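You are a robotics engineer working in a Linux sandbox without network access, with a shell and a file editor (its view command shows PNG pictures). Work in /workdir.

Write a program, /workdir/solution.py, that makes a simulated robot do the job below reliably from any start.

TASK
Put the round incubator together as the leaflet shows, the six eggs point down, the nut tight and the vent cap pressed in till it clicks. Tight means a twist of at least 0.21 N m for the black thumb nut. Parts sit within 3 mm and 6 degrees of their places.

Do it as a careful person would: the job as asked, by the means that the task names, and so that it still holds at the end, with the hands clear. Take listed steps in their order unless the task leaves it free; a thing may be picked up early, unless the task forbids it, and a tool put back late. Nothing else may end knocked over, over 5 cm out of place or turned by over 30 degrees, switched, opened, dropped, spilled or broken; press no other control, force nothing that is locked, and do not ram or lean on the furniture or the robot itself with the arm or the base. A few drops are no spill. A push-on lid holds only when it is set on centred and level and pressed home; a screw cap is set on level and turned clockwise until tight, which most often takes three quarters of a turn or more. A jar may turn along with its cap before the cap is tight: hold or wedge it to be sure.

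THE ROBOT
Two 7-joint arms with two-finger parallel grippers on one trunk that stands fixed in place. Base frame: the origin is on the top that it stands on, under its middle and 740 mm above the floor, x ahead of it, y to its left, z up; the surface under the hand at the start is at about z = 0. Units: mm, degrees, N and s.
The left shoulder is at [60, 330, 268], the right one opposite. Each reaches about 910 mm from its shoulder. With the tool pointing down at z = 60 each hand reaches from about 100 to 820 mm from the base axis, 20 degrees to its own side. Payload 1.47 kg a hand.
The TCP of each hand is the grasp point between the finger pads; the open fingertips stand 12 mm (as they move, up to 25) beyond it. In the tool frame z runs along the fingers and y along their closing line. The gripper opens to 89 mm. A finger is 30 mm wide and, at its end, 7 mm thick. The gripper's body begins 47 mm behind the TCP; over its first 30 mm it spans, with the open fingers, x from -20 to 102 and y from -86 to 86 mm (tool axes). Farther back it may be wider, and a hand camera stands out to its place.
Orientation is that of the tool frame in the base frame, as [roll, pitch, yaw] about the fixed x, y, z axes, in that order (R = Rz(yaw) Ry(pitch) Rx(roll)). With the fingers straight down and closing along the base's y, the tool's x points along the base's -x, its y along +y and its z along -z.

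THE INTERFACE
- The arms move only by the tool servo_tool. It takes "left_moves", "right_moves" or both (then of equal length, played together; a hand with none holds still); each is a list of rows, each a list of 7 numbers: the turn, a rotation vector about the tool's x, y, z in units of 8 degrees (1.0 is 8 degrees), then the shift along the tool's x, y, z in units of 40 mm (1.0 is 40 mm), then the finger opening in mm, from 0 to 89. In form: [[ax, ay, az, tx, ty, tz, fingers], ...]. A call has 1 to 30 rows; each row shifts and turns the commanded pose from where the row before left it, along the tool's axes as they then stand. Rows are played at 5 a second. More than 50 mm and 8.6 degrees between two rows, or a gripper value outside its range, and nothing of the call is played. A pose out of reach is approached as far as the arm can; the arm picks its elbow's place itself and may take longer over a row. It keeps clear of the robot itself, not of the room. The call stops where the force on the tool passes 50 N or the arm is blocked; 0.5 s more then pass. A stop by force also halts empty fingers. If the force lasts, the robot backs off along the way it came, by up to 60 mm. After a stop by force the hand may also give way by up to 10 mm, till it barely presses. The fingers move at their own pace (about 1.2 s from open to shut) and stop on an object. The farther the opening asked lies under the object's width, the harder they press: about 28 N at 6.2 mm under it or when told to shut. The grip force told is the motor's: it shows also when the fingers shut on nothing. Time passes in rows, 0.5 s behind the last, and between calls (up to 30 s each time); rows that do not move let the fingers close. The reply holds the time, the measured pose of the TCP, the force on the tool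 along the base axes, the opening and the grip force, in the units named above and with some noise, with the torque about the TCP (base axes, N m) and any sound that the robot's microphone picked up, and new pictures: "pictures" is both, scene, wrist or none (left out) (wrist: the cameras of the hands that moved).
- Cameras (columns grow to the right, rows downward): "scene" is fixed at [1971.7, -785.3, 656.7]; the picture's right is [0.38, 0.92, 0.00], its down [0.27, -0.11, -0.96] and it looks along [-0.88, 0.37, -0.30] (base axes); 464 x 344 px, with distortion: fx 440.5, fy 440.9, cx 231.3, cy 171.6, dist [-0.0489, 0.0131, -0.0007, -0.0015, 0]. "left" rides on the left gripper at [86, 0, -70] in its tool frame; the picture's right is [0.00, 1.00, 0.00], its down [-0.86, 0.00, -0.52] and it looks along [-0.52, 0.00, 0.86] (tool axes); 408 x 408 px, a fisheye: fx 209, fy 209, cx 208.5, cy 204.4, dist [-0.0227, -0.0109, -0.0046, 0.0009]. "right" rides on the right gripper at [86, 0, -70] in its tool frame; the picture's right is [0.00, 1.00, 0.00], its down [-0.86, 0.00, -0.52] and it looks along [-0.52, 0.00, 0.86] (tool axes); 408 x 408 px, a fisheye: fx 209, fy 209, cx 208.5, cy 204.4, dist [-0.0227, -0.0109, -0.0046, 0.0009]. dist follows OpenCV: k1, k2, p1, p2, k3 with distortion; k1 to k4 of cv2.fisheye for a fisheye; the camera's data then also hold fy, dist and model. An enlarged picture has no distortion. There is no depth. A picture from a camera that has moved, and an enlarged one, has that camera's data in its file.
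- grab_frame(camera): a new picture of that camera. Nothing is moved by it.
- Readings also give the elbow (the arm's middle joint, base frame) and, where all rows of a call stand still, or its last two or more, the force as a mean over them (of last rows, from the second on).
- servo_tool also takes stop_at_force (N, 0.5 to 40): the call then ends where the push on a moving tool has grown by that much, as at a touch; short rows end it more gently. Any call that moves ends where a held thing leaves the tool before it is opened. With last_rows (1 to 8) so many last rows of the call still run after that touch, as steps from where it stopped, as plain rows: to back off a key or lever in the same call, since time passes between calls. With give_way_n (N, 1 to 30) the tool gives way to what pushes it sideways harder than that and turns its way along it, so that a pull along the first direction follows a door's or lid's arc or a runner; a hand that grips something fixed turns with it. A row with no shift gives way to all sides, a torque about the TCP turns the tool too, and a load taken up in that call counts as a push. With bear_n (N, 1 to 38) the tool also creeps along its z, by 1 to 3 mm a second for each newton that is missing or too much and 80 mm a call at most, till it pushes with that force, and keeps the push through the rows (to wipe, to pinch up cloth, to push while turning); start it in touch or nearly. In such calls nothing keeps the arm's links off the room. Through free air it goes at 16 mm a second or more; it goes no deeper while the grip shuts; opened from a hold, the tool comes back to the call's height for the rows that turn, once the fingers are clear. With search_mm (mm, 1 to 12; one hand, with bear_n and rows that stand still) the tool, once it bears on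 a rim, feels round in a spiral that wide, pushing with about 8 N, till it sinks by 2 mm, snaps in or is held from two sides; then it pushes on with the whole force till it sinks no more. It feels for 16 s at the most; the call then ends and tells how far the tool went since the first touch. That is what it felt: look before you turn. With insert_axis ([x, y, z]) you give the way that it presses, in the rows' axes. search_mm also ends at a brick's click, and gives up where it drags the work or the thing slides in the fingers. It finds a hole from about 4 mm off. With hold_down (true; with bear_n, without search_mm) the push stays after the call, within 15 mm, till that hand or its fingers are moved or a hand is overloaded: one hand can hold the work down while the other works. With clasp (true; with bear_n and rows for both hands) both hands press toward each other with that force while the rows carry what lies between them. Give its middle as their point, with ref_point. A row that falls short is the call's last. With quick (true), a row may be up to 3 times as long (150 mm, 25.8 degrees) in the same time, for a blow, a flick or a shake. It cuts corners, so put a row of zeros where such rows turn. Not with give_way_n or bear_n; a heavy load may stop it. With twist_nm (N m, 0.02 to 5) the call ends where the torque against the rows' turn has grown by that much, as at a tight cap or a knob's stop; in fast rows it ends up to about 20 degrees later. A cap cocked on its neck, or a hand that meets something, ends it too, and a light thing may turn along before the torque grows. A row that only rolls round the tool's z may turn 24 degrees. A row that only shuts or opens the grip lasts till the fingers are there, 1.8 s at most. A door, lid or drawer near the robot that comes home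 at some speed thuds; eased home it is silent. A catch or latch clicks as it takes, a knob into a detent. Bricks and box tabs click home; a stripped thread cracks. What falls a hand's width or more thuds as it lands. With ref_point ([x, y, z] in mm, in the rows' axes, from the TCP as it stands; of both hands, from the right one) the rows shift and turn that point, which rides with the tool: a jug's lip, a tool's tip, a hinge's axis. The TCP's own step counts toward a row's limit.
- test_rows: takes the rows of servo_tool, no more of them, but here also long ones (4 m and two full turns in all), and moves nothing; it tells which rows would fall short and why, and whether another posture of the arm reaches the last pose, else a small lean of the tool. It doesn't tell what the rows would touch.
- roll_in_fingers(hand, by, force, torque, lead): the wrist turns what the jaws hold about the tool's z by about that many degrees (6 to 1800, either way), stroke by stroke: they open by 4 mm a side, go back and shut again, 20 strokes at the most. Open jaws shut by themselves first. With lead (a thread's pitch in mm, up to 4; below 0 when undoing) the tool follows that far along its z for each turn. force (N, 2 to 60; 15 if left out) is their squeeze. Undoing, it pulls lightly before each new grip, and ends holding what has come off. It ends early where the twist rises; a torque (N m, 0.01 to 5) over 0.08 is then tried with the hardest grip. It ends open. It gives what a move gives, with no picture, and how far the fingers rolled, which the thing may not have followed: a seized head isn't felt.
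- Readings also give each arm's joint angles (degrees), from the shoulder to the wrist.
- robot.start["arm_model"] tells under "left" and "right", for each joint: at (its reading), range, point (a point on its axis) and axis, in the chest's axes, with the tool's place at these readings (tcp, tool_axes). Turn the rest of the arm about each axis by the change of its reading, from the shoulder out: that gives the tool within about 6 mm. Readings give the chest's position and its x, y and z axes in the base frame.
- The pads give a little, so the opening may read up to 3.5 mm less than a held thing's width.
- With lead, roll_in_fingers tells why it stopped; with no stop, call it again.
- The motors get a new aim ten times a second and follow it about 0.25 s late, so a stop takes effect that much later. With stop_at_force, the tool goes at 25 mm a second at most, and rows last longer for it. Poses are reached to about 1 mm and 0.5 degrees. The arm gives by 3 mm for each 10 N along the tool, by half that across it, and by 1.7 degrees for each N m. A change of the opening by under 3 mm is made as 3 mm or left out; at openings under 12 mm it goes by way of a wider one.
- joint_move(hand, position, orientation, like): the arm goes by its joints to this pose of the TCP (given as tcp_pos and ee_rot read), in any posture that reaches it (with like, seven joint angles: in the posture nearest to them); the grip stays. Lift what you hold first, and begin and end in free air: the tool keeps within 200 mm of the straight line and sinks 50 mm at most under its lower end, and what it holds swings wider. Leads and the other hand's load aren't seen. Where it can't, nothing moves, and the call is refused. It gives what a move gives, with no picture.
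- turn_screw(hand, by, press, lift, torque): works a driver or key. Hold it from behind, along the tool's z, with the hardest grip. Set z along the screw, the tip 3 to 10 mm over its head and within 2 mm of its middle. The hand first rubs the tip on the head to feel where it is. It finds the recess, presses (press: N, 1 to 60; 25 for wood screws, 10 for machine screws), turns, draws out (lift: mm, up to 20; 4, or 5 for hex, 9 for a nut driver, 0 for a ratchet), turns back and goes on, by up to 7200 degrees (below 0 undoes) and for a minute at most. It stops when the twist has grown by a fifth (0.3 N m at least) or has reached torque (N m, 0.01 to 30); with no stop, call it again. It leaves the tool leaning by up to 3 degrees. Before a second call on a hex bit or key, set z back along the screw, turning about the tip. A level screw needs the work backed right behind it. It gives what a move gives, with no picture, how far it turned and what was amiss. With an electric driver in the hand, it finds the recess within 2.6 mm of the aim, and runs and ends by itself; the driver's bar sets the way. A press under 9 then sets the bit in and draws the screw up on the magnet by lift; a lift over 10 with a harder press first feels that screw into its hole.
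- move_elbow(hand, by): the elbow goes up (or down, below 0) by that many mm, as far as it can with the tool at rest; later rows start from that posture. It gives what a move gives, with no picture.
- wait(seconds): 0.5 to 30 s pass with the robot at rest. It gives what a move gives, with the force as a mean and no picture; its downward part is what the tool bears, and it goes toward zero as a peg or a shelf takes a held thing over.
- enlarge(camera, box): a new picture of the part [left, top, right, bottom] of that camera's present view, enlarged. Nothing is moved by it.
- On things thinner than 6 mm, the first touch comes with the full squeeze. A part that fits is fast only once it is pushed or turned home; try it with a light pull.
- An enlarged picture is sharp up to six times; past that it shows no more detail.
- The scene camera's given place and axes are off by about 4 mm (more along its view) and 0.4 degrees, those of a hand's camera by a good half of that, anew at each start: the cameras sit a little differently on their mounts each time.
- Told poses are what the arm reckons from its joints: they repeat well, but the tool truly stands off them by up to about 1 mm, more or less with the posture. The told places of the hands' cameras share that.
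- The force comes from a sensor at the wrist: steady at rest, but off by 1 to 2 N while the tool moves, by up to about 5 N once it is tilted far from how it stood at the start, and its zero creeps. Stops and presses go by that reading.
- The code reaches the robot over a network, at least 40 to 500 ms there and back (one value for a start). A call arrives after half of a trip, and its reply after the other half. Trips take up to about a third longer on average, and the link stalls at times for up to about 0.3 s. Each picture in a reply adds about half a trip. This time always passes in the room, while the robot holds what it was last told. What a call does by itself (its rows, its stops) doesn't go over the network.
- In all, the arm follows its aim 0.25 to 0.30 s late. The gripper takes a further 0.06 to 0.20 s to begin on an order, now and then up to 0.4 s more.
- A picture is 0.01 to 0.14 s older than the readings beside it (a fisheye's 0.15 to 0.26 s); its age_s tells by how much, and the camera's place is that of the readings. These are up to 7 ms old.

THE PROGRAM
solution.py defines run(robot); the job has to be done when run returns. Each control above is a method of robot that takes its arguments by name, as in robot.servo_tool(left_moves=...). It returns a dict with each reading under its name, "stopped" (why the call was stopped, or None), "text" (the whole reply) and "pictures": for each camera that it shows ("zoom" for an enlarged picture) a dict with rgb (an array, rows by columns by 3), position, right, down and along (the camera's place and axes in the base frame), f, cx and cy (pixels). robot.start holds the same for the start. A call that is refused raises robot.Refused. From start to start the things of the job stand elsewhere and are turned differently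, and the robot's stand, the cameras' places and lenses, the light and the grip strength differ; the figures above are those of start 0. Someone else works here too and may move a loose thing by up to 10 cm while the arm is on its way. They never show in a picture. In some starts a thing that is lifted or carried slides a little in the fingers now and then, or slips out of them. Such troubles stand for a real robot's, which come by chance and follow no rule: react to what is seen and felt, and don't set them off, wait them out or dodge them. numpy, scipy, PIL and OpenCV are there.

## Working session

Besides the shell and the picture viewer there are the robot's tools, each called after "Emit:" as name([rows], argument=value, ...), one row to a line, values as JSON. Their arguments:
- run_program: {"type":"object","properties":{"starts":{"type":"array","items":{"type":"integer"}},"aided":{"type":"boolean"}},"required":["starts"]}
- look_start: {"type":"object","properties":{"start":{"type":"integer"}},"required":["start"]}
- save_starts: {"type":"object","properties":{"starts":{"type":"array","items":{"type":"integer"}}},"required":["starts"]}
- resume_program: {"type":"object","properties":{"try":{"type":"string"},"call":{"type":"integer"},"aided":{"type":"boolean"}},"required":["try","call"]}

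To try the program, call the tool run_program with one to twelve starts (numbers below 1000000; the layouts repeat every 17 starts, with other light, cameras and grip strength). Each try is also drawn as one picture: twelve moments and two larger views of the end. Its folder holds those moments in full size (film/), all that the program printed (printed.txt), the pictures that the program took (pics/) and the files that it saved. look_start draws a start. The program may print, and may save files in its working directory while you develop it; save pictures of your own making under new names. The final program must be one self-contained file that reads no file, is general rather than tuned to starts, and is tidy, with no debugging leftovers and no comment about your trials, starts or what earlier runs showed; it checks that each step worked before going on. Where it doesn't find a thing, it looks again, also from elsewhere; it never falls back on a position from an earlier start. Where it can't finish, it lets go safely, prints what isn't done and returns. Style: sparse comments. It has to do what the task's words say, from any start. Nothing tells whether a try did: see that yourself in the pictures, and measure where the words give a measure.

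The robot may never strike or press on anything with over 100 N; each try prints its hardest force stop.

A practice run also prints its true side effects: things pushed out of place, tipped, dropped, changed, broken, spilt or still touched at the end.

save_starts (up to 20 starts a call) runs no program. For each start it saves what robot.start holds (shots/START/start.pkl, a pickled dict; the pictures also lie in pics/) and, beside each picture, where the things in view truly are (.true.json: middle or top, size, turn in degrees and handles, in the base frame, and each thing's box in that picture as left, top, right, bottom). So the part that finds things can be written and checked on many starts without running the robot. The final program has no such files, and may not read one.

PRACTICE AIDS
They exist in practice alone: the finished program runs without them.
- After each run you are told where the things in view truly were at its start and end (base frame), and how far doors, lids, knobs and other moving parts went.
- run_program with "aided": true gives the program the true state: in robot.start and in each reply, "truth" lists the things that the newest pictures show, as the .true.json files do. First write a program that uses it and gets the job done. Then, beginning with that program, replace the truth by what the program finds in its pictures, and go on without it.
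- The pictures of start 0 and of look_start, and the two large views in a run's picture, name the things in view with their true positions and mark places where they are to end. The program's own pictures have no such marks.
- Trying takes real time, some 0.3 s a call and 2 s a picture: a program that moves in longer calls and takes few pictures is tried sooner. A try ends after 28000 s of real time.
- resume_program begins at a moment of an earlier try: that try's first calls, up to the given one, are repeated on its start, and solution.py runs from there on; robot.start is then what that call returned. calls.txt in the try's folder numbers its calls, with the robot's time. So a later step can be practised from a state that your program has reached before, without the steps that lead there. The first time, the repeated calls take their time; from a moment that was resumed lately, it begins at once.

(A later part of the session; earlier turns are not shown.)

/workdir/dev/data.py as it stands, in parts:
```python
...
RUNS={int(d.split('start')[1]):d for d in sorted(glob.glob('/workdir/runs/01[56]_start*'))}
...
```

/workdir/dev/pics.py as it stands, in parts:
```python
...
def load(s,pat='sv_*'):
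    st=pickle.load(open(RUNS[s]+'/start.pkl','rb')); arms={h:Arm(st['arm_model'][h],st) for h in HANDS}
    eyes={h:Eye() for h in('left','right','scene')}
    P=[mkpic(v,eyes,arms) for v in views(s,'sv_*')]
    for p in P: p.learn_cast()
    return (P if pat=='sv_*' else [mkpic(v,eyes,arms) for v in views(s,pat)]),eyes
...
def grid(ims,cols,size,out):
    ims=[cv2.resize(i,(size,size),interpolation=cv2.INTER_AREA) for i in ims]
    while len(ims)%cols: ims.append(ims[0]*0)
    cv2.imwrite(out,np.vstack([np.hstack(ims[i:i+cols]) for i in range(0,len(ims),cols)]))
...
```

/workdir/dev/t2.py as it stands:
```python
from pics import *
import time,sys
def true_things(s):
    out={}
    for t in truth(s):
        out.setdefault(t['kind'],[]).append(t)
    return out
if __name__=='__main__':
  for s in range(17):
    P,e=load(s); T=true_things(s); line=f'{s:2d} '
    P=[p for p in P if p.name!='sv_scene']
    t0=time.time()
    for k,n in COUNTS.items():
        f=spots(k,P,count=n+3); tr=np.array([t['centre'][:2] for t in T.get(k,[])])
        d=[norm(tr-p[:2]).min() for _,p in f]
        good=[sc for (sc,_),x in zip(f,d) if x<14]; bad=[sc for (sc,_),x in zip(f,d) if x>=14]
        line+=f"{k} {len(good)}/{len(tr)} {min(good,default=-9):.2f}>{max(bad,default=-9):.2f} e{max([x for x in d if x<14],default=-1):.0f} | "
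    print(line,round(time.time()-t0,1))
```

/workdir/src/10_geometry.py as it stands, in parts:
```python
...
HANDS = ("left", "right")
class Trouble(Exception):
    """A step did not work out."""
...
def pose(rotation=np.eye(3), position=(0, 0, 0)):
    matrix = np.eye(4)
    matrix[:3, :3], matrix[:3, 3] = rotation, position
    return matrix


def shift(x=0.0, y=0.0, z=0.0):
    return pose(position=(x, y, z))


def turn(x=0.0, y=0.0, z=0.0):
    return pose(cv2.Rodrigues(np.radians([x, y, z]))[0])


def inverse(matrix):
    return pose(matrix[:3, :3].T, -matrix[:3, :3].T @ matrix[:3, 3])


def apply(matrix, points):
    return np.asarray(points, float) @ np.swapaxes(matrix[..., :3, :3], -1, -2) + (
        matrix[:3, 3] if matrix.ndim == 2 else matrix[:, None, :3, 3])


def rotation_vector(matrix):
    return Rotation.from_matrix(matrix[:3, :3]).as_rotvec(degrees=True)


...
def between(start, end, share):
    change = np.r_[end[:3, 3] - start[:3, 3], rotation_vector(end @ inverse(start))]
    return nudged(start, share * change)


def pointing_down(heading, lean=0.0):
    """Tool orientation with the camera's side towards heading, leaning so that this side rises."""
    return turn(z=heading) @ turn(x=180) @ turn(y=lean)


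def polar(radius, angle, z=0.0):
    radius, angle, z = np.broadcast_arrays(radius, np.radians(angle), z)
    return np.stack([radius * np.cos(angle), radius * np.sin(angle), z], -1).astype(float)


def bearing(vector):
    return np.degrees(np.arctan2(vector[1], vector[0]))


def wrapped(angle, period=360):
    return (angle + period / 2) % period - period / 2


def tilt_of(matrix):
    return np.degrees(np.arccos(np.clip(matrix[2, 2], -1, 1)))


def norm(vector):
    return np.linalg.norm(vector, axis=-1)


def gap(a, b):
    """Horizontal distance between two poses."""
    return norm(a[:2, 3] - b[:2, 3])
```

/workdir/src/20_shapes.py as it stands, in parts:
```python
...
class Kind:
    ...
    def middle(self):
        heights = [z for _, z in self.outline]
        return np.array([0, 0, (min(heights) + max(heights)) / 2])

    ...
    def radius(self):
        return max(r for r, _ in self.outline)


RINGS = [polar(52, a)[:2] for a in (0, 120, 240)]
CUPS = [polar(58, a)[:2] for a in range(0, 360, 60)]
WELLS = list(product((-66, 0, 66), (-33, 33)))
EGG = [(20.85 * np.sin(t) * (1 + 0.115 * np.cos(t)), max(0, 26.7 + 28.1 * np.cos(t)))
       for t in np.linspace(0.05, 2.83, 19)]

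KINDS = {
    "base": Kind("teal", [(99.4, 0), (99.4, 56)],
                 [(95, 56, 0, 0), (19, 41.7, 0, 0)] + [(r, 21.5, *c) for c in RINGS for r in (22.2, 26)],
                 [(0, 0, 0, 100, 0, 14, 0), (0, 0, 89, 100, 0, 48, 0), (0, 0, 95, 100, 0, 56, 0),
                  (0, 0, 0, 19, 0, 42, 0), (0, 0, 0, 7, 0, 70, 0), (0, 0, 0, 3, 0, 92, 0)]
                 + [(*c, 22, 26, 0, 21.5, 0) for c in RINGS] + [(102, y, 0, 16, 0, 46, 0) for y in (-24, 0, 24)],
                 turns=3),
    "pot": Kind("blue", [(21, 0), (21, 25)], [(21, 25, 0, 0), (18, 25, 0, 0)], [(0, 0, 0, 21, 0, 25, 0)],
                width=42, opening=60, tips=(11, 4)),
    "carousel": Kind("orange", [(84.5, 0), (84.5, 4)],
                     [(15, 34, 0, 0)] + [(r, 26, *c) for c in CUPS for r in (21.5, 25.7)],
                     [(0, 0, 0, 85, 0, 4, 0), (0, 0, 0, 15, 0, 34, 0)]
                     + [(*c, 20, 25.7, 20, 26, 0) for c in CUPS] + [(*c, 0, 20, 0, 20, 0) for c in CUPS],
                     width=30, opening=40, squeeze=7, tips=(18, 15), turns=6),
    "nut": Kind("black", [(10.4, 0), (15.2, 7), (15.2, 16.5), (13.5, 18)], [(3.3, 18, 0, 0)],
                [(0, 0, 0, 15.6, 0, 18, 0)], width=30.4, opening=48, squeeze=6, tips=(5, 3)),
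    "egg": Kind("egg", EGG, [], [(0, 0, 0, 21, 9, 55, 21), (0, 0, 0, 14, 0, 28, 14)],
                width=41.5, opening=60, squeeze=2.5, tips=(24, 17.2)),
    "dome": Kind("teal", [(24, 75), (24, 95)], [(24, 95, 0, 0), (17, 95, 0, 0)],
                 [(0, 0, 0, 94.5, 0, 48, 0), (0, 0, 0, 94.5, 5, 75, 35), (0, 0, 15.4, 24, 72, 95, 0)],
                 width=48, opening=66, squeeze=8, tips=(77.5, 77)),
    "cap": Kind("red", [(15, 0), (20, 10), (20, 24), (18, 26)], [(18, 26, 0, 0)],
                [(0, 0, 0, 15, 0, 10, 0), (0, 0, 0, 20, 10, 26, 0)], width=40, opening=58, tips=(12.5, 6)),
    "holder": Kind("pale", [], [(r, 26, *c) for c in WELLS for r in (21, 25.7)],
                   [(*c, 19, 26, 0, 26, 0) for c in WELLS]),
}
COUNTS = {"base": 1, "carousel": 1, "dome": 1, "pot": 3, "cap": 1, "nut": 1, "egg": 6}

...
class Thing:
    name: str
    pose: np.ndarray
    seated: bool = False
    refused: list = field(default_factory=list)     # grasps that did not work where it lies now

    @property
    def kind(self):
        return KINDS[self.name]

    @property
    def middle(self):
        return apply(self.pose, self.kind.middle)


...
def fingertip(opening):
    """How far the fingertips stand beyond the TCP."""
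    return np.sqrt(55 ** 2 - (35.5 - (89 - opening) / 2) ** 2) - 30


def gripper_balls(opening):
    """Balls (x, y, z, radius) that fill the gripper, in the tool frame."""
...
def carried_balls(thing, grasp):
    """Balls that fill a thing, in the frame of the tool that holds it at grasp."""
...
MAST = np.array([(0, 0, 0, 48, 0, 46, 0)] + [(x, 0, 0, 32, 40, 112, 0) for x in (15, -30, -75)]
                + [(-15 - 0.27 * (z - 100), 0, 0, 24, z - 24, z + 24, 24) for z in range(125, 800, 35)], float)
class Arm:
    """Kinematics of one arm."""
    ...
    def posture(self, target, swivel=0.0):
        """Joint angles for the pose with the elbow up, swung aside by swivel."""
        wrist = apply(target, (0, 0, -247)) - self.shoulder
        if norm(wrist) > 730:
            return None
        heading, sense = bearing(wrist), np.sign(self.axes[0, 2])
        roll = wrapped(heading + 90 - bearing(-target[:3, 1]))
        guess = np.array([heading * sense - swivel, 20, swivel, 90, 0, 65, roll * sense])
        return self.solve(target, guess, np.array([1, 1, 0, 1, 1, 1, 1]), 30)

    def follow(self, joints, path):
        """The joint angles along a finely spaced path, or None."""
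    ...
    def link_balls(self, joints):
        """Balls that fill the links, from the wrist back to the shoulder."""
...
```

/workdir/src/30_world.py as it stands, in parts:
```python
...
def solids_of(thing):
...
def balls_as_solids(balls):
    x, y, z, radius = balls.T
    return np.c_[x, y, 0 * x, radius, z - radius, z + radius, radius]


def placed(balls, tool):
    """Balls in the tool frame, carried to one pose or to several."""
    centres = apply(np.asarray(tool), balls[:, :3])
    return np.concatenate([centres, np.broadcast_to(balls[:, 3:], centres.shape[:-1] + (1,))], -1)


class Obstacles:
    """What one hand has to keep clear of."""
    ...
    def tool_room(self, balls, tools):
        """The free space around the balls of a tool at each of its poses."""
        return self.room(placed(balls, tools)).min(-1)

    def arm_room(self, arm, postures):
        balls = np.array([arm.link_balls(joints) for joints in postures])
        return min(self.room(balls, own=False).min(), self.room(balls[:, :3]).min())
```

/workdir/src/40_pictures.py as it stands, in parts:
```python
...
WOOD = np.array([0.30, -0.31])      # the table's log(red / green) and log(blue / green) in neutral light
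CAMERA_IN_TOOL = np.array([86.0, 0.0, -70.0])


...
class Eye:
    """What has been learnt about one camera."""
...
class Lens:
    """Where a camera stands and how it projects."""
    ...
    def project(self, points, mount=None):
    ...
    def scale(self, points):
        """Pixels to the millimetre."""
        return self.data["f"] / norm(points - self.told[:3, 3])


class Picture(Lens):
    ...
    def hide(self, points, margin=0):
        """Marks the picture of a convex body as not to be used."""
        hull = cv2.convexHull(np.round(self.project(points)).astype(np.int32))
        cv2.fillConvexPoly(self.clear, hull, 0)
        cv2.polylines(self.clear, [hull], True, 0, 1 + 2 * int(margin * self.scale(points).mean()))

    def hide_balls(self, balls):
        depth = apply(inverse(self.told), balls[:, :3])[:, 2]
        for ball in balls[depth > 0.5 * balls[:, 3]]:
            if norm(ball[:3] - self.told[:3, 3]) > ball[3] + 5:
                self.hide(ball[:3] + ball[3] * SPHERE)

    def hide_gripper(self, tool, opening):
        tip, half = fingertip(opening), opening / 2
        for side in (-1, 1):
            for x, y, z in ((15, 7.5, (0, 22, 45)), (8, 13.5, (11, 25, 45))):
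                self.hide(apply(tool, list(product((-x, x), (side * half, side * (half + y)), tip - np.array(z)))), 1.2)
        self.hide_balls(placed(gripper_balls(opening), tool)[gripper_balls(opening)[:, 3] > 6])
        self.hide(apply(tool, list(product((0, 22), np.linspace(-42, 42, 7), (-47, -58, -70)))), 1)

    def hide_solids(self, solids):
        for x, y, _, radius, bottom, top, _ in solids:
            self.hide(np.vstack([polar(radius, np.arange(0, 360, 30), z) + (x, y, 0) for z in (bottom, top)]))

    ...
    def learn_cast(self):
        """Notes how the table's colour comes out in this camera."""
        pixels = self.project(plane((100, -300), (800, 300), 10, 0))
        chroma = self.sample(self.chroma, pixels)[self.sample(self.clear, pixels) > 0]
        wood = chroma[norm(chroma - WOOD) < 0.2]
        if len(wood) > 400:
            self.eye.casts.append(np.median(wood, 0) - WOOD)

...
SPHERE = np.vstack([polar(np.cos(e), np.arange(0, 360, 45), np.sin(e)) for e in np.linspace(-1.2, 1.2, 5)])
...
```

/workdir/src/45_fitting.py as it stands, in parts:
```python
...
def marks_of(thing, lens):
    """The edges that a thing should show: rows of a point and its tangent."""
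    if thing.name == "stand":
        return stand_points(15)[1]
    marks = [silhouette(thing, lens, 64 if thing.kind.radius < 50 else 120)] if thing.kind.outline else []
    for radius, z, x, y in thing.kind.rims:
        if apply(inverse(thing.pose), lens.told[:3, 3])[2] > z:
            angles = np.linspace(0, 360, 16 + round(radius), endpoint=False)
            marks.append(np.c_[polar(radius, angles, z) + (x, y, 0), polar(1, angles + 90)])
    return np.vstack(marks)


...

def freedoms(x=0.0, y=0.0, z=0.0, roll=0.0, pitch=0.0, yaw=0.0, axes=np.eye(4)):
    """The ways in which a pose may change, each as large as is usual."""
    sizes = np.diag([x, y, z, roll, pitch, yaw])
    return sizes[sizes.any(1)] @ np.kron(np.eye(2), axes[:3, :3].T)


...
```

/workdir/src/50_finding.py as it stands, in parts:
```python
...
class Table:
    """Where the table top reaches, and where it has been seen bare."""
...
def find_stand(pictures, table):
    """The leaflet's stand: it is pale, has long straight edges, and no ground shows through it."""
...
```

View /tmp/a.png

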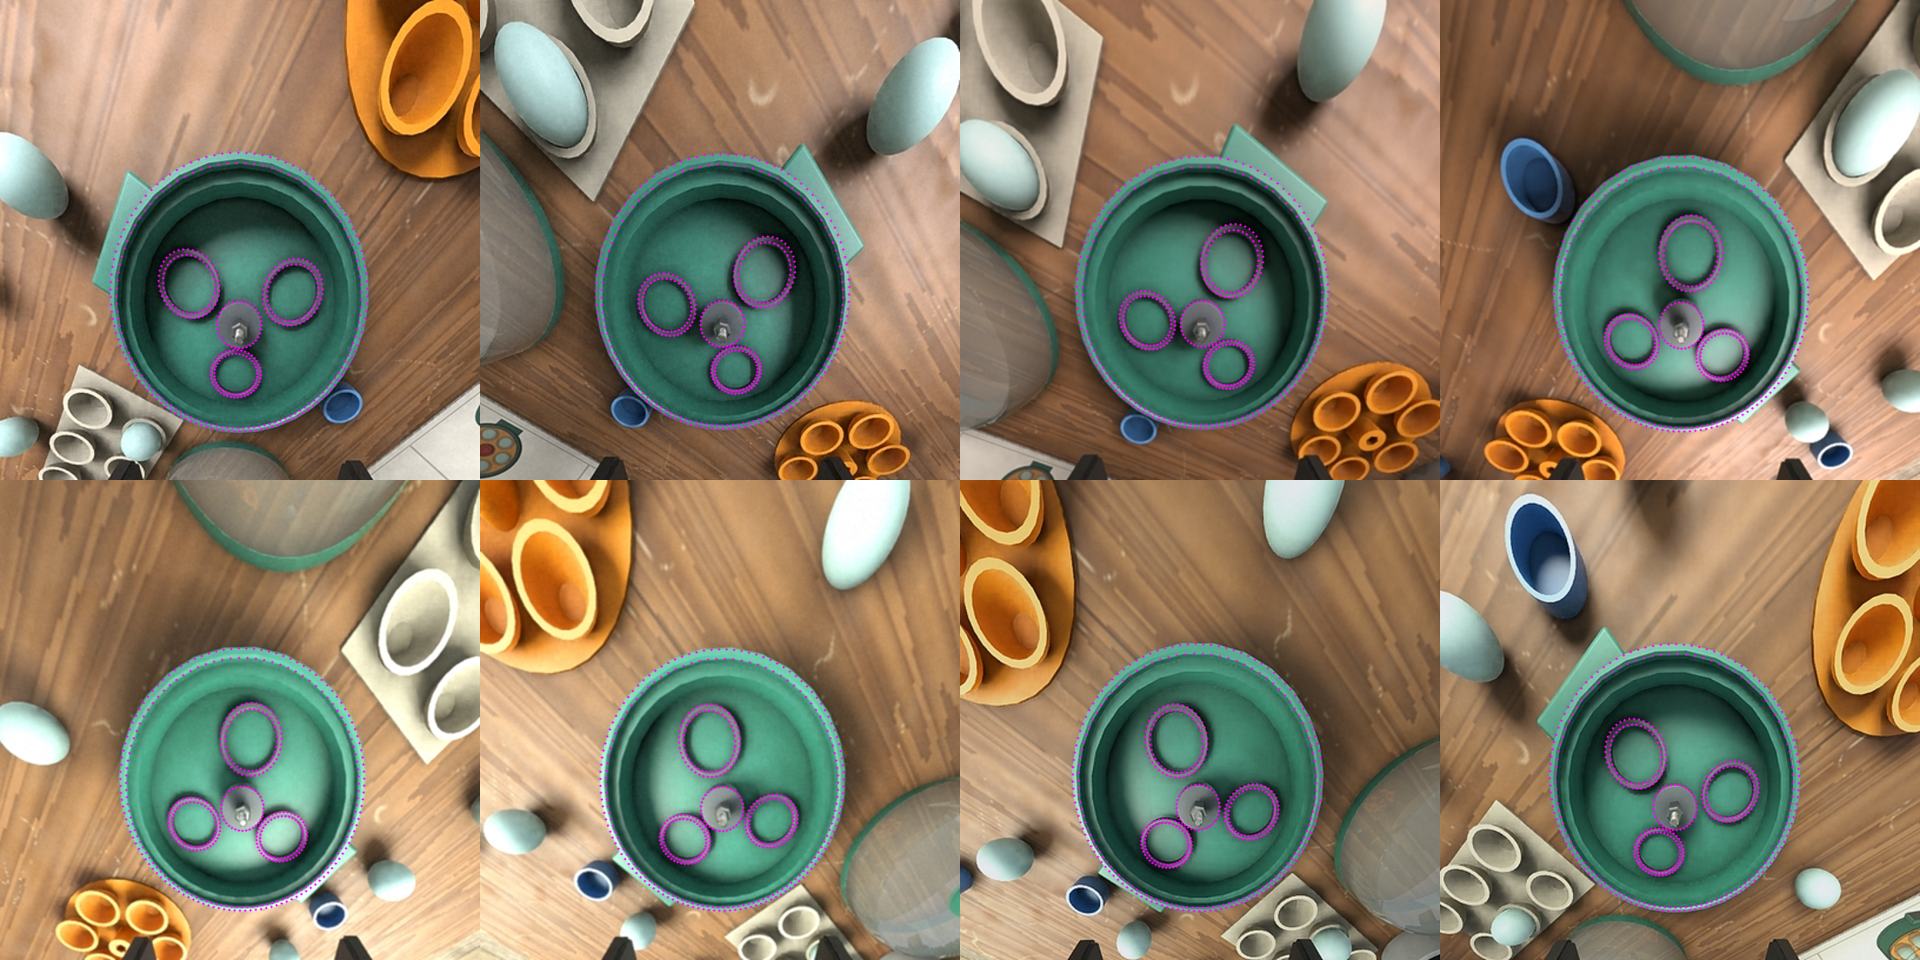

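```bash
cd /workdir; python - <<'EOF'
p='/workdir/src/20_shapes.py'; s=open(p).read()
a=s.index('KINDS = {'); b=s.index('COUNTS =')
s=s[:a]+'''KINDS = {
    "base": Kind("teal", [(99.4, 0), (99.4, 56)],
                 [(94.8, 54.5, 0, 0), (18.8, 41.5, 0, 0)] + [(25.9, 21.3, *c) for c in RINGS],
                 [(0, 0, 0, 100, 0, 14, 0), (0, 0, 89, 100, 0, 48, 0), (0, 0, 95, 100, 0, 56, 0),
                  (0, 0, 0, 19, 0, 42, 0), (0, 0, 0, 7, 0, 70, 0), (0, 0, 0, 3, 0, 92, 0)]
                 + [(*c, 22, 26, 0, 21.5, 0) for c in RINGS] + [(102, y, 0, 16, 0, 46, 0) for y in (-24, 0, 24)],
                 turns=3),
    "pot": Kind("blue", [(20.85, 0), (20.85, 25)], [(20.85, 25, 0, 0), (17.85, 25, 0, 0)], [(0, 0, 0, 21, 0, 25, 0)],
                width=42, opening=60, tips=(11, 4)),
    "carousel": Kind("orange", [(84.4, 0), (84.4, 4)],
                     [(14.9, 34, 0, 0)] + [(r, 25.6, *c) for c in CUPS for r in (20.9, 25.5)],
                     [(0, 0, 0, 85, 0, 4, 0), (0, 0, 0, 15, 0, 34, 0)]
                     + [(*c, 20, 25.7, 20, 26, 0) for c in CUPS] + [(*c, 0, 20, 0, 20, 0) for c in CUPS],
                     width=30, opening=40, squeeze=7, tips=(18, 15), turns=6),
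    "nut": Kind("black", [(10.4, 0), (15.2, 7), (15.1, 16.6), (13.5, 18)], [(3.3, 18, 0, 0)],
                [(0, 0, 0, 15.6, 0, 18, 0)], width=30.4, opening=48, squeeze=6, tips=(5, 3)),
    "egg": Kind("egg", EGG, [], [(0, 0, 0, 21, 9, 55, 21), (0, 0, 0, 14, 0, 28, 14)],
                width=41.5, opening=60, squeeze=2.5, tips=(24, 17.2)),
    "dome": Kind("teal", [(23.8, 75), (23.8, 95)], [(23.8, 95, 0, 0), (16.75, 95, 0, 0), (15.3, 93.4, 0, 0)],
                 [(0, 0, 0, 94.5, 0, 48, 0), (0, 0, 0, 94.5, 5, 75, 35), (0, 0, 15.4, 24, 72, 95, 0)],
                 width=48, opening=66, squeeze=8, tips=(77.5, 77)),
    "cap": Kind("red", [(14.9, 0), (19.85, 10), (19.85, 24), (17.85, 26)], [(19.85, 24, 0, 0)],
                [(0, 0, 0, 15, 0, 10, 0), (0, 0, 0, 20, 10, 26, 0)], width=40, opening=58, tips=(12.5, 6)),
    "holder": Kind("pale", [], [(r, 25.6, *c) for c in WELLS for r in (20.9, 25.5)],
                   [(*c, 19, 26, 0, 26, 0) for c in WELLS]),
}
'''+s[b:]
s=s.replace('''        heights = [z for _, z in self.outline]
''','''        heights = [z for _, z in self.outline] or [0]
''').replace("return max(r for r, _ in self.outline)","return max((r for r, _ in self.outline), default=0)")
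s=s.replace('''    seated: bool = False
    refused: list = field(default_factory=list)     # grasps that did not work where it lies now
''','''    seat: np.ndarray = None                         # its pose in the base's frame, once it is mounted
    hidden_below: float = 0                         # rims under this height are covered
    refused: list = field(default_factory=list)     # tool poses that did not work where it lies now
''')
s=s.replace('''COUNTS = {''','''SEATS = {
    "pot": [shift(*c, 14) for c in RINGS],
    "carousel": [shift(z=42) @ turn(z=30)],
    "nut": [shift(z=82)],
    "egg": [shift(*polar(58, angle, 46)) for angle in range(30, 360, 60)],
    "dome": [shift(z=48)],
    "cap": [shift(z=135)],
}
COUNTS = {''')
open(p,'w').write(s)

p='/workdir/src/45_fitting.py'; s=open(p).read()
s=s.replace("if apply(inverse(thing.pose), lens.told[:3, 3])[2] > z:","if thing.hidden_below < z < apply(inverse(thing.pose), lens.told[:3, 3])[2]:")
s=s.replace('''def freedoms(x=0.0, y=0.0, z=0.0, roll=0.0, pitch=0.0, yaw=0.0, axes=np.eye(4)):
    """The ways in which a pose may change, each as large as is usual."""
    sizes = np.diag([x, y, z, roll, pitch, yaw])
    return sizes[sizes.any(1)] @ np.kron(np.eye(2), axes[:3, :3].T)
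''','''def freedoms(x=0.0, y=0.0, z=0.0, roll=0.0, pitch=0.0, yaw=0.0, axes=np.eye(4), pivot=(0, 0, 0)):
    """The ways in which a pose may change, each as large as is usual; the pivot is given from its origin."""
    sizes = np.diag([x, y, z, roll, pitch, yaw])
    changes = sizes[sizes.any(1)] @ np.kron(np.eye(2), axes[:3, :3].T)
    changes[:, :3] += np.cross(pivot, np.radians(changes[:, 3:]))
    return changes
''')
open(p,'w').write(s)

p='/workdir/src/40_pictures.py'; s=open(p).read()
s=s.replace('''        hull = cv2.convexHull(np.round(self.project(points)).astype(np.int32))
        cv2.fillConvexPoly(self.clear, hull, 0)
        cv2.polylines(self.clear, [hull], True, 0, 1 + 2 * int(margin * self.scale(points).mean()))
''','''        ahead = points[apply(inverse(self.told), points)[:, 2] > 5]
        if len(ahead) > 2:
            hull = cv2.convexHull(np.round(self.project(ahead)).astype(np.int32))
            cv2.fillConvexPoly(self.clear, hull, 0)
            cv2.polylines(self.clear, [hull], True, 0, 1 + 2 * int(margin * self.scale(ahead).mean()))
''')
s=s.replace('''        depth = apply(inverse(self.told), balls[:, :3])[:, 2]
        for ball in balls[depth > 0.5 * balls[:, 3]]:
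            if norm(ball[:3] - self.told[:3, 3]) > ball[3] + 5:
                self.hide(ball[:3] + ball[3] * SPHERE)
''','''        for ball in balls[norm(balls[:, :3] - self.told[:3, 3]) > balls[:, 3] + 5]:
            self.hide(ball[:3] + ball[3] * SPHERE)
''')
s=s.replace('CAMERA_IN_TOOL = np.array([86.0, 0.0, -70.0])\n','')
open(p,'w').write(s)
EOF
cat > src/60_rig.py <<'EOF'


# ---------------------------------------------------------------- the controls

class Rig:
    """The robot's controls in terms of poses and pictures."""

    def __init__(self, robot):
        self.robot, self.readings = robot, robot.start
        self.arms = {hand: Arm(robot.start["arm_model"][hand], robot.start) for hand in HANDS}
        self.eyes = {camera: Eye() for camera in (*HANDS, "scene")}
        self.lenses = {hand: Lens(robot.start["pictures"][hand], self.eyes[hand], self.tool(hand)) for hand in HANDS}
        self.opening = dict.fromkeys(HANDS, 89.0)

    def call(self, control, **arguments):
        try:
            reply = getattr(self.robot, control)(**arguments)
        except self.robot.Refused as refusal:
            raise Trouble(f"{control} was refused: {refusal}") from refusal
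        self.readings = {**self.readings, **reply}
        return reply

    def read(self, hand, name):
        return np.array(self.readings[f"{hand}_{name}"], float)

    def tool(self, hand):
        rotation = Rotation.from_euler("xyz", self.read(hand, "ee_rot"), degrees=True)
        return pose(rotation.as_matrix(), self.read(hand, "tcp_pos"))

    def joints(self, hand):
        return self.read(hand, "joint angles")

    def width(self, hand):
        return float(self.read(hand, "gripper_width"))

    def rows(self, hand, path):
        steps = [inverse(a) @ b for a, b in zip([self.tool(hand), *path], path)]
        return [[*(rotation_vector(step) / 8).tolist(), *(step[:3, 3] / 40).tolist(), float(self.opening[hand])]
                for step in steps]

    def move(self, hand, *waypoints, stride=45.0, twirl=8.0, **options):
        """Goes straight from waypoint to waypoint; gives the last reply."""
        rows = self.rows(hand, spaced([self.tool(hand), *waypoints], stride, twirl))
        rows.append([0.0] * 6 + rows[-1][6:])
        for first in range(0, len(rows), 30):
            reply = self.call("servo_tool", **{f"{hand}_moves": rows[first:first + 30]}, **options)
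            if reply["stopped"]:
                break
        return reply

    def go(self, hand, *waypoints, within=3.0, **options):
        """Moves through free air, and makes sure that the tool has arrived."""
        end = waypoints[-1]
        for _ in range(3):
            stopped = self.move(hand, *waypoints, **options)["stopped"]
            miss = norm(self.tool(hand)[:3, 3] - end[:3, 3]) + norm(rotation_vector(inverse(end) @ self.tool(hand)))
            if stopped or miss > 25:
                raise Trouble(f"the {hand} hand did not get through: {stopped or 'out of reach'}")
            if miss < within:
                return
            waypoints = [end]
        if miss > within + 3:
            raise Trouble(f"the {hand} hand falls short")

    def can_follow(self, hand, path):
        path = path[::-1][::len(path) // 30 + 1][::-1]
        return f"{hand} hand would fall short" not in self.call("test_rows", **{f"{hand}_moves": self.rows(hand, path)})

    def swing(self, hand, target, like):
        """Goes by the joints, high over the table."""
        orientation = Rotation.from_matrix(target[:3, :3]).as_euler("xyz", degrees=True)
        reply = self.call("joint_move", hand=hand, position=target[:3, 3].tolist(), orientation=orientation.tolist(),
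                          like=like.tolist())
        if reply["stopped"]:
            raise Trouble(f"the {hand} arm was stopped: {reply['stopped']}")

    def grip(self, hand, opening):
        self.opening[hand] = opening
        self.call("servo_tool", **{f"{hand}_moves": [[0.0] * 6 + [float(opening)]]})
        return self.width(hand)

    def body(self, hand):
        """Balls that fill an arm and its gripper."""
        return np.vstack([self.arms[hand].link_balls(self.joints(hand)),
                          placed(gripper_balls(self.width(hand)), self.tool(hand))])

    def frame(self, hand):
        """A hand camera's whole view, without the robot."""
        picture = Picture(self.call("grab_frame", camera=hand)["pictures"][hand], self.eyes[hand], self.tool(hand))
        picture.hide_solids(MAST)
        for side, arm in self.arms.items():
            picture.hide_gripper(self.tool(side), self.width(side))
            picture.hide_balls(arm.link_balls(self.joints(side))[5 * (side == hand):])
            picture.hide_solids(arm.column)
        picture.learn_cast()
        return picture

    def zoom(self, hand, centre, radius):
        """An enlarged view of a ball of space, without the fingers."""
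        lens = self.lenses[hand]
        centre = apply(lens.tool @ inverse(self.tool(hand)), centre)
        size = np.array(lens.data["rgb"].shape[1::-1])
        half = np.clip(lens.data["f"] * np.arctan(radius * lens.scale(centre) / lens.data["f"]), 34, 125)
        middle = np.clip(lens.project(centre), half, size - half)
        box = np.r_[middle - half, middle + half].round().astype(int).tolist()
        data = self.call("enlarge", camera=hand, box=box)["pictures"]["zoom"]
        picture = Picture(data, self.eyes[hand], self.tool(hand))
        picture.hide_gripper(self.tool(hand), self.width(hand))
        return picture
EOF
python - <<'EOF'
p='/workdir/src/10_geometry.py'; s=open(p).read()
s=s.replace('''def pointing_down(''','''def spaced(waypoints, stride, twirl=8.0):
    """The poses after the first along straight lines through the waypoints, at most so many mm and degrees apart."""
    path = []
    for start, end in zip(waypoints, waypoints[1:]):
        count = int(max(norm(end[:3, 3] - start[:3, 3]) / stride, norm(rotation_vector(inverse(start) @ end)) / twirl)) + 1
        path += [between(start, end, (i + 1) / count) for i in range(count)]
    return path


def heading_of(tool):
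    return bearing(-tool[:3, 1]) - 90


def pointing_down(''')
open(p,'w').write(s)
p='/workdir/src/20_shapes.py'; s=open(p).read()
s=s.replace("roll = wrapped(heading + 90 - bearing(-target[:3, 1]))","roll = wrapped(heading - heading_of(target))")
open(p,'w').write(s)
EOF
cat > src/70_planning.py <<'EOF'


# ---------------------------------------------------------------- planning

HIGH = 400          # at this height the hands are clear of everything on the table
BACK_OFF = 75       # from here a hand looks at what it is about to grip


@dataclass
class Plan:
    """How one hand takes a thing to a goal."""
    thing: Thing
    hand: str
    grasp: np.ndarray       # the tool in the thing's frame
    entry: np.ndarray       # where the hand comes down from
    joints: np.ndarray      # the arm's posture there
    goal: np.ndarray        # the thing's pose at the end
    path: list
    final: bool


def grips(thing):
    """Tool poses that grip a thing with a level closing line."""
    kind, leans = thing.kind, (0, 12, 24, 36, 45, 53, 60, -12, -24, -36)
    headings = bearing(thing.pose[:, 0]) + (np.arange(30, 360, 60) if kind.turns else np.arange(0, 360, 15))
    if tilt_of(thing.pose) > 6:
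        headings, leans = bearing(thing.pose[:, 2]) + np.array([0, 180]), range(-42, 61, 6)
    tools = []
    for heading, lean in product(headings, leans):
        sine, cosine = np.sin(np.radians(lean)), np.cos(np.radians(lean))
        pad = np.array([-8 * sine, 0, fingertip(kind.width) - 6 - 4 * abs(sine)])
        height = np.interp(abs(lean), (0, 55), kind.tips) + (6 + 4 * abs(sine)) * cosine + (15 - 8 * abs(sine)) * abs(sine)
        if tilt_of(thing.pose) > 45 and thing.name != "egg":
            height = kind.middle[2] + 3
        tools.append(shift(*apply(thing.pose, (0, 0, height))) @ pointing_down(heading, lean) @ shift(*-pad))
    return np.array(tools)


def lean_of(tools):
    return np.degrees(np.arccos(np.clip(-tools[..., 2, 2], -1, 1)))


def strain(arm, tools):
    """How awkward tool poses are for an arm."""
    wrists = apply(tools, [(0, 0, -247)])[:, 0] - arm.shoulder
    stretch = norm(wrists)
    roll = np.abs(wrapped(bearing(wrists.T) - bearing(-tools[:, :3, 1].T) + 90))
    awkward = (np.maximum(stretch - 640, 0) / 3 + np.maximum(260 - stretch, 0) / 3 + stretch / 100 + roll / 40
               + np.maximum(roll - 130, 0) / 3)
    return np.where((stretch > 728) | (stretch < 150) | (roll > 162), np.inf, awkward)


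def crowding(obstacles, opening, tools, way_out):
    """How tight it is around open fingers at the tool poses and on their way out."""
    balls = gripper_balls(opening)
    tight = np.where(obstacles.tool_room(balls, tools) < 0.5, np.inf, 0.0)
    if np.isfinite(tight).any():
        free = np.isfinite(tight)
        room = np.min([obstacles.tool_room(balls, way_out(tools[free], d)) for d in (9, 25, 50, BACK_OFF)], 0)
        tight[free] = np.where(room < 1.5, np.inf, 90 / np.clip(room, 1, 9) - 10)
    return tight


def upward(tools, distance):
    return shift(z=distance) @ tools


def backward(tools, distance):
    return tools @ shift(z=-distance)


def passable(arm, obstacles, joints, path):
    """The arm's posture at the end of a path along which its links stay clear, or None."""
    postures = arm.follow(joints, path)
    return postures[-1] if postures and obstacles.arm_room(arm, postures) > 6 else None


def way_up(arm, obstacles, joints, start, opening):
    """A straight way from start to a pose high over the table: that pose and the posture there, or None."""
    inward = np.r_[arm.shoulder[:2] - start[:2, 3], 0] / norm(arm.shoulder[:2] - start[:2, 3])
    aside, balls = np.cross(inward, (0, 0, 1)), gripper_balls(opening)
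    least = min(8, obstacles.tool_room(balls, start) - 1)
    for pull, swerve in sorted(product((0, 70, 140, 220, -80), (0, -90, 90, -180, 180)), key=norm):
        top = shift(*(pull * inward + swerve * aside + (0, 0, HIGH - start[2, 3]))) @ start
        path = spaced([start, top], 30)
        if strain(arm, top[None])[0] < 35 and obstacles.tool_room(balls, path).min() > least:
            posture = passable(arm, obstacles, joints, path)
            if posture is not None:
                return top, posture
    return None


def way_across(arm, obstacles, joints, start, end, hand_balls, load_balls):
    """A low way to carry something from start to a pose over end: the path and the posture at its end, or None."""
    balls = np.vstack([hand_balls, load_balls])
    rolls = [wrapped(heading_of(tool) - bearing(tool[:3, 3] - arm.shoulder)) for tool in (start, end)]
    leans = [pose((turn(z=-heading_of(tool)) @ tool)[:3, :3]) for tool in (start, end)]
    span = end[:3, 3] - start[:3, 3]
    count = int(max(norm(span[:2]) / 22, abs(rolls[1] - rolls[0]) / 7, 6))
    for bulge in (0, 70, -70, 150, -150, 240, -240):
        level = []
        for share in np.linspace(0, 1, count + 1):
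            place = start[:3, 3] + share * span + np.sin(np.pi * share) * polar(bulge, bearing(span) + 90)
            heading = bearing(place - arm.shoulder) + rolls[0] + share * (rolls[1] - rolls[0])
            level.append(shift(*place[:2]) @ turn(z=heading) @ between(*leans, share))
        level, heights = np.array(level), np.full(count + 1, np.inf)
        lowest = min(start[2, 3], end[2, 3]) + 16
        for height in np.arange(lowest, lowest + 190, 12):
            blocked = np.isinf(heights)
            if blocked.any():
                heights[blocked] = np.where(obstacles.tool_room(balls, upward(level[blocked], height)) > 13, height, np.inf)
        if np.isinf(heights).any():
            continue
        heights[[0, -1]] = np.maximum(heights[[0, -1]], (start[2, 3] + 16, end[2, 3] + 16))
        heights = np.minimum(np.maximum.accumulate(heights), np.maximum.accumulate(heights[::-1])[::-1])
        heights = (heights - 14 * np.maximum(np.abs(np.arange(count + 1)[:, None] - np.arange(count + 1)) - 1, 0)).max(1)
        path = [upward(tool, height) for tool, height in zip(level, heights)]
        if (obstacles.tool_room(balls, spaced(path, 15)).min() > 8
                and obstacles.tool_room(hand_balls, spaced([start, path[0]], 15) + spaced([end, path[-1]], 15)).min() > 1):
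            posture = passable(arm, obstacles, joints, spaced([start, *path], 40, 15))
            if posture is not None:
                return path, posture
    return None


def way_in(arm, obstacles, tool, opening):
    """How the arm gets down to a grip: its posture there, the pose that it comes from and its posture at that."""
    for swivel in (0, -25, 25, -50, 50):
        joints = arm.posture(tool, swivel)
        hover = backward(tool, BACK_OFF)
        posture = None if joints is None else passable(arm, obstacles, joints, [tool, *spaced([tool, hover], 40)])
        entry = None if posture is None else way_up(arm, obstacles, posture, hover, opening)
        if entry:
            return joints, *entry
    return None


def plan_move(thing, goals, extras, final, arms, obstacles_for):
    """The handiest way to take a thing to one of the goals, each of which has an extra cost; or None."""
    kind, tools, choices = thing.kind, grips(thing), []
    upright = lean_of(inverse(thing.pose) @ tools)
    for hand, arm in arms.items():
        costs = strain(arm, tools) + lean_of(tools) / 3 + (tools[:, 2, 0] < -0.1) * lean_of(tools) / 6
        costs += min(strain(arm, goals @ pointing_down(0)[None] @ shift(z=-30)))
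        costs[(upright > (25 if final else 61)) & (tilt_of(goals[0]) < 45)] = np.inf
        for bad_hand, bad in thing.refused:
            costs[(bad_hand == hand) & (norm((tools - bad)[:, :3, :3].reshape(-1, 9)) < 0.4)] += 40
        usable = np.flatnonzero(np.isfinite(costs))
        if len(usable):
            costs[usable] += crowding(obstacles_for[hand], kind.opening, tools[usable], backward) + final * upright[usable] / 3
        choices += [(costs[i], hand, i) for i in usable if np.isfinite(costs[i])]

    for _, hand, index in sorted(choices)[:70]:
        arm, obstacles, tool = arms[hand], obstacles_for[hand], tools[index]
        grasp = inverse(thing.pose) @ tool
        ends = goals @ grasp
        costs = extras + strain(arm, ends) + np.abs(wrapped(bearing(ends[:, :3, 1].T) - bearing(tool[:, 1]))) / 60
        order = [i for i in np.argsort(costs)[:160] if np.isfinite(costs[i])]
        if not order:
            continue
        costs = costs[order] + crowding(obstacles, kind.width + 9, ends[order], upward)
        order = [order[i] for i in np.argsort(costs)[:4] if np.isfinite(costs[i])]
        approach = way_in(arm, obstacles, tool, kind.opening) if order else None
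        for i in order if approach else ():
            way = way_across(arm, obstacles, approach[0], tool, ends[i], gripper_balls(kind.width), carried_balls(thing, grasp))
            if way and passable(arm, obstacles, way[1], spaced([way[0][-1], ends[i]], 40)) is not None:
                return Plan(thing, hand, grasp, *approach[1:], goals[i], way[0], final)
    return None
EOF
cat > src/80_bench.py <<'EOF'


# ---------------------------------------------------------------- what is known of the table

def outlook(arm, inward, radius, lean):
    """A pose high over the table, at a bearing towards the other arm and a distance from the shoulder."""
    heading = -inward * np.sign(arm.shoulder[1])
    return shift(*(polar(radius, heading, HIGH) + arm.shoulder * (1, 1, 0))) @ pointing_down(heading, lean)


PARKED = (-10, 310, 0)


class Bench:
    """The things on the table, and the plans for moving them."""

    def __init__(self, rig):
        self.rig = rig
        self.things, self.stand, self.table, self.safe = [], None, None, None

    def named(self, name):
        return [thing for thing in self.things if thing.name == name]

    @property
    def base(self):
        return self.named("base")[0]

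    def obstacles(self, hand, without=None):
        """What a hand has to avoid while the other one is parked."""
        other = self.rig.arms[HANDS[hand == "left"]]
        parked = outlook(other, *PARKED)
        body = np.vstack([other.link_balls(other.posture(parked)), placed(gripper_balls(89), parked)[-5:]])
        fixed = np.vstack([MAST, other.column, balls_as_solids(body)])
        things = [thing for thing in self.things if thing is not without]
        return Obstacles(things, self.stand and self.stand.pose, fixed, self.rig.arms[hand].column)

    def free_seats(self, thing):
        taken = [other.seat for other in self.named(thing.name) if other.seat is not None]
        return [seat for seat in SEATS[thing.name] if all(gap(seat, other) > 20 for other in taken)]

    def free_places(self, thing):
        """Places on the bare table from where a hand can take the thing to the base, each with a cost."""
        radius = max(solid[3] for solid in thing.kind.solids)
        places = self.table.grid[::4, ::4][self.safe[::4, ::4] > radius]
        handy = np.zeros(len(places), bool)
        for arm in self.rig.arms.values():
            if norm((self.base.pose[:3, 3] - arm.shoulder)[:2]) < 600:
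                handy |= np.abs(norm((places - arm.shoulder)[:, :2]) - 440) < 180
        places = places[handy & (places[:, 0] > 180) & (norm(places - thing.pose[:3, 3]) > 15 * (tilt_of(thing.pose) < 20))]
        obstacles = self.obstacles("left", thing)
        room = np.min([obstacles.room(np.c_[places + (0, 0, z), np.full(len(places), radius)], table=False) - z / 3
                       for z in (10, 40, 150)], 0) if radius < 50 else obstacles.room(
            np.c_[places + (0, 0, 10), np.full(len(places), radius)], table=False)
        costs = (norm(places - thing.pose[:3, 3]) + 0.5 * norm(places - self.base.pose[:3, 3])) / 25 + 400 / np.clip(room, 1, 45)
        chosen = []
        for i in np.argsort(costs):
            if room[i] > 14 and len(chosen) < 14 and all(norm(places[i] - place) > 50 for _, place in chosen):
                chosen.append((costs[i], places[i]))
        return chosen

    def plan(self, things):
        """A plan that mounts one of the things, or else one that sets it down where it is easier to take."""
        for stage, thing in product(("mount", "stand up", "lay down"), things):
            if stage == "mount":
                step = 360 // (thing.kind.turns or 24)
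                goals = [(0, self.base.pose @ seat @ turn(z=angle))
                         for seat in self.free_seats(thing) for angle in range(0, 360, step)]
            else:
                stance = np.eye(4) if stage == "stand up" else shift(*-thing.pose[:2, 3]) @ thing.pose
                goals = [(cost, shift(*place) @ turn(z=angle) @ stance)
                         for cost, place in self.free_places(thing) for angle in range(0, 360, 15)]
            if goals and (stage != "lay down" or tilt_of(thing.pose) > 45):
                extras, poses = map(np.array, zip(*goals))
                obstacles = {hand: self.obstacles(hand, thing) for hand in HANDS}
                plan = plan_move(thing, poses, extras, stage == "mount", self.rig.arms, obstacles)
                if plan:
                    return plan
        raise Trouble(f"no way to take the {things[0].name} was found")

    def mark_safe_ground(self):
        """The table surely reaches as far as the things and the robot's columns stand on it."""
        corners = [thing.pose[:3, 3] + polar(solids_of(thing)[:, 3].max() + 25, range(0, 360, 30)) for thing in self.things]
        corners += [arm.shoulder + polar(60, range(0, 360, 30)) for arm in self.rig.arms.values()]
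        if self.stand and tilt_of(self.stand.pose) < 15:
            corners.append(apply(self.stand.pose, list(product((-180, 180), (-90, 40), (0,)))))
        cells = (np.vstack(corners) - self.table.grid[0, 0])[:, 1::-1] / self.table.STEP
        ground = np.zeros(self.table.bare.shape, np.uint8)
        cv2.fillConvexPoly(ground, cv2.convexHull(np.int32(cells)), 1)
        self.safe = np.minimum(self.table.STEP * cv2.distanceTransform(ground, cv2.DIST_L2, 5) + 20, self.table.inside - 25)
        self.safe[ground == 0] = 0
EOF
cd dev; cat > t8.py <<'EOF'
from pics import *
import time,sys
from t2 import true_things
class FakeRig:
    def __init__(s,st): s.arms={h:Arm(st['arm_model'][h],st) for h in HANDS}
def bench_of(s):
    P,e=load(s); T=true_things(s); st=pickle.load(open(RUNS[s]+'/start.pkl','rb'))
    P=[p for p in P if p.name!='sv_scene' and p.name[-1] not in '01']
    b=Bench(FakeRig(st)); b.table=Table(P); b.stand=find_stand(P,b.table)
    for k,L in T.items():
        for t in L:
            if k=='leaflet': continue
            c=np.array(t['centre'],float)
            if k=='base': p=shift(*(c[:2]-polar(8,t['yaw']-90)[:2]))@turn(z=t['yaw']-90)
            elif t['tilt']>5: p=shift(*c)@turn(z={1:135,12:60}.get(s,0))@turn(y=t['tilt'])@shift(z=-27.5)
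            else: p=shift(*c[:2],max(0,t['foot_top_z'][0]))@turn(z=t['yaw'])
            b.things.append(Thing(k,p))
    b.mark_safe_ground()
    return b
if __name__=='__main__':
  for s in map(int,sys.argv[1:]):
    b=bench_of(s); line=f'{s}: '; t0=time.time()
    for k in SEATS:
        n=0
        while (loose:=[t for t in b.named(k) if t.seat is None]) and n<12:
            n+=1; t1=time.time()
            try: p=b.plan(loose)
            except Trouble as e:
                line+=f'[FAIL {k} {[t.pose[:2,3].round() for t in loose]} {time.time()-t1:.0f}s] '
                for t in loose: b.things.remove(t)
                break
            t=p.thing; tool=t.pose@p.grasp
            line+=f"{k[:3]}{p.hand[0].upper()}{np.sign(tool[2,0])*lean_of(tool):.0f}{'' if p.final else '>'+str(p.goal[:2,3].round())}{'(%ds)'%(time.time()-t1) if time.time()-t1>2 else ''} "
            t.pose=p.goal
            if p.final: t.seat=inverse(b.base.pose)@p.goal
    print(line,round(time.time()-t0))
EOF
(python t8.py 0 1 2 3 4 5 6 7 8 > /tmp/o1 2>&1 &  python t8.py 9 10 11 12 13 14 15 16 > /tmp/o2 2>&1; wait); cat /tmp/o1 /tmp/o2
```

```text
0: potL0 potR0 potR0 carR0 nutR0 eggR0 eggR0 eggR0 eggR24 eggR0 eggR0 domL0 capL-24(5s)  6
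1: potL0 potR0 potL0 carL36>[660. 180.] carL0 nutL0 eggR0 eggR0 eggL6 eggL0 eggL0 eggL36>[ 500. -140.] eggR0 domR0 capL24  2
2: potL0 potL12 potL24 carR24 nutL0 eggL0 eggL0 eggR0 eggR0 eggR0 eggR0 domR0 capL24  2
3: potL0 potL12 potL45>[620. 160.] potL0 carL12 nutR24 eggL0 eggL0 eggR12 eggR0 eggR0 eggR0 domR0 capR0  2
4: potL0 potL24 potL53>[660. 180.] potL0 carR0 nutL0 eggR0 eggR12 eggL0 eggL0 eggL0 eggR0 domR0 capL0  2
5: potL0 potL0 potL12 [FAIL carousel [array([823., -28.])] 0s] nutL24 eggR0 eggL0 eggR12 eggL0 eggR0 eggL0 domR0 capL0  2
6: potL0 potR0 [FAIL pot [array([898., 190.])] 0s] [FAIL carousel [array([654., -11.])] 0s] nutL24 eggR0 eggL0 eggL0 eggL0 eggR12 eggR12 domR0 capL0  2
7: potL24 potL0 potL0 carL0 nutL12 eggL0 eggL0 eggR0 eggL0 eggR0 eggR0 domR0 capL60>[620. 100.] capL0  2
8: potL0 potL0 potR0 carR0 nutR0 eggR0 eggR0 eggR0 eggR0 eggR0 eggR24 domL0 capL-12  2
9: potR0 potL0 potR0 carR0 nutL0 eggR0 eggR0 eggR0 eggR0 eggR24 eggR0 domL12 capL0  1
10: potL0 potL0 potL12 carR24 nutL60>[660. 280.] nutL0 eggL0 eggR0 eggR0 eggL0 eggL0 eggR0 domR0 capL24  2
11: potL0 potL24 potL60>[660. 180.] potL0 carL24 nutL0 eggL0 eggR0 eggL0 eggL0 eggL0 eggR0 domR0 capL60>[660. 200.] capL0  3
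12: potL12 potL53>[640. 140.] potL0 potL60>[660. 180.] potL0 carR12 nutL0 eggL0 eggR0 eggL0 eggL0 eggR0 eggL-24>[300. 240.] eggL0 domR0 capR24  3
13: potR0 potL12 potR60>[ 620. -100.] potR0 carL24 nutR24 eggL0 eggL0 eggR0 eggL0 eggL0 eggL-12 domR0 capL24  2
14: potL0 potL0 potL0 carR12 nutR24 eggL0 eggR12 eggL0 eggL-12 eggR0 eggR0 domR0 capL53>[640. 120.] capL0  2
15: potL0 potL0 potR60>[660. 180.] potL0 carL12 nutL12 eggL0 eggL0 eggR0 eggL0 eggL0 eggL-12 domL0 capL53>[660. 180.] capL0  2
16: potL12 potR0 potR0 carR0 nutL0 eggR0 eggR0 eggR-12 eggR0 eggR0 eggR0 domR0 capL0  2
```

```bash
cd /workdir; python - <<'EOF'
p='/workdir/src/70_planning.py'; s=open(p).read()
s=s.replace("def plan_move(thing, goals, extras, final, arms, obstacles_for):","def plan_move(bench, thing, goals, extras, final):")
s=s.replace("    for hand, arm in arms.items():\n        costs = strain","    for hand, arm in bench.rig.arms.items():\n        costs = strain")
s=s.replace("crowding(obstacles_for[hand], kind.opening","crowding(bench.obstacles(hand), kind.opening")
s=s.replace("arm, obstacles, tool = arms[hand], obstacles_for[hand], tools[index]","arm, obstacles, tool = bench.rig.arms[hand], bench.obstacles(hand, thing), tools[index]")
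open(p,'w').write(s)
p='/workdir/src/80_bench.py'; s=open(p).read()
s=s.replace('''                obstacles = {hand: self.obstacles(hand, thing) for hand in HANDS}
                plan = plan_move(thing, poses, extras, stage == "mount", self.rig.arms, obstacles)
''','''                plan = plan_move(self, thing, poses, extras, stage == "mount")
''')
open(p,'w').write(s)
EOF
cd dev; cat > t9.py <<'EOF'
from t8 import *
b=bench_of(5); t=b.named('carousel')[0]
for x in b.named('pot'): b.things.remove(x)
print([(x.name,x.pose[:2,3].round()) for x in b.things])
print(b.free_places(t))
T=grips(t); o=Obstacles([t],None,np.empty((0,7)),np.empty((0,7)))
print(lean_of(T[:10]),o.tool_room(gripper_balls(40),T[:10]),o.tool_room(gripper_balls(30)[gripper_balls(30)[:,3]>4],T[:10]))
t=b.named('dome')[0];T=grips(t); o=Obstacles([t],None,np.empty((0,7)),np.empty((0,7)))
print(lean_of(T[:10]),o.tool_room(gripper_balls(66),T[:10]))
EOF
python t9.py
```

```text
[('base', array([480.,  45.])), ('carousel', array([823., -28.])), ('egg', array([459., -96.])), ('egg', array([475., 278.])), ('egg', array([224., 338.])), ('egg', array([306., 129.])), ('egg', array([131., 141.])), ('egg', array([403., 292.])), ('dome', array([250., -95.])), ('nut', array([848., 125.])), ('cap', array([647., 156.])), ('holder', array([240.,  95.]))]
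[]
[ 0. 12. 24. 36. 45. 53. 60. 12. 24. 36.] [4.9  5.07 5.01 5.04 5.02 4.25 3.36 5.07 5.01 5.04] [3.35 3.48 3.55 3.46 3.35 3.34 3.38 3.48 3.55 3.46]
[ 0. 12. 24. 36. 45. 53. 60. 12. 24. 36.] [5.93 6.29 6.33 6.04 5.61 5.08 4.56 6.29 6.33 6.04]
```

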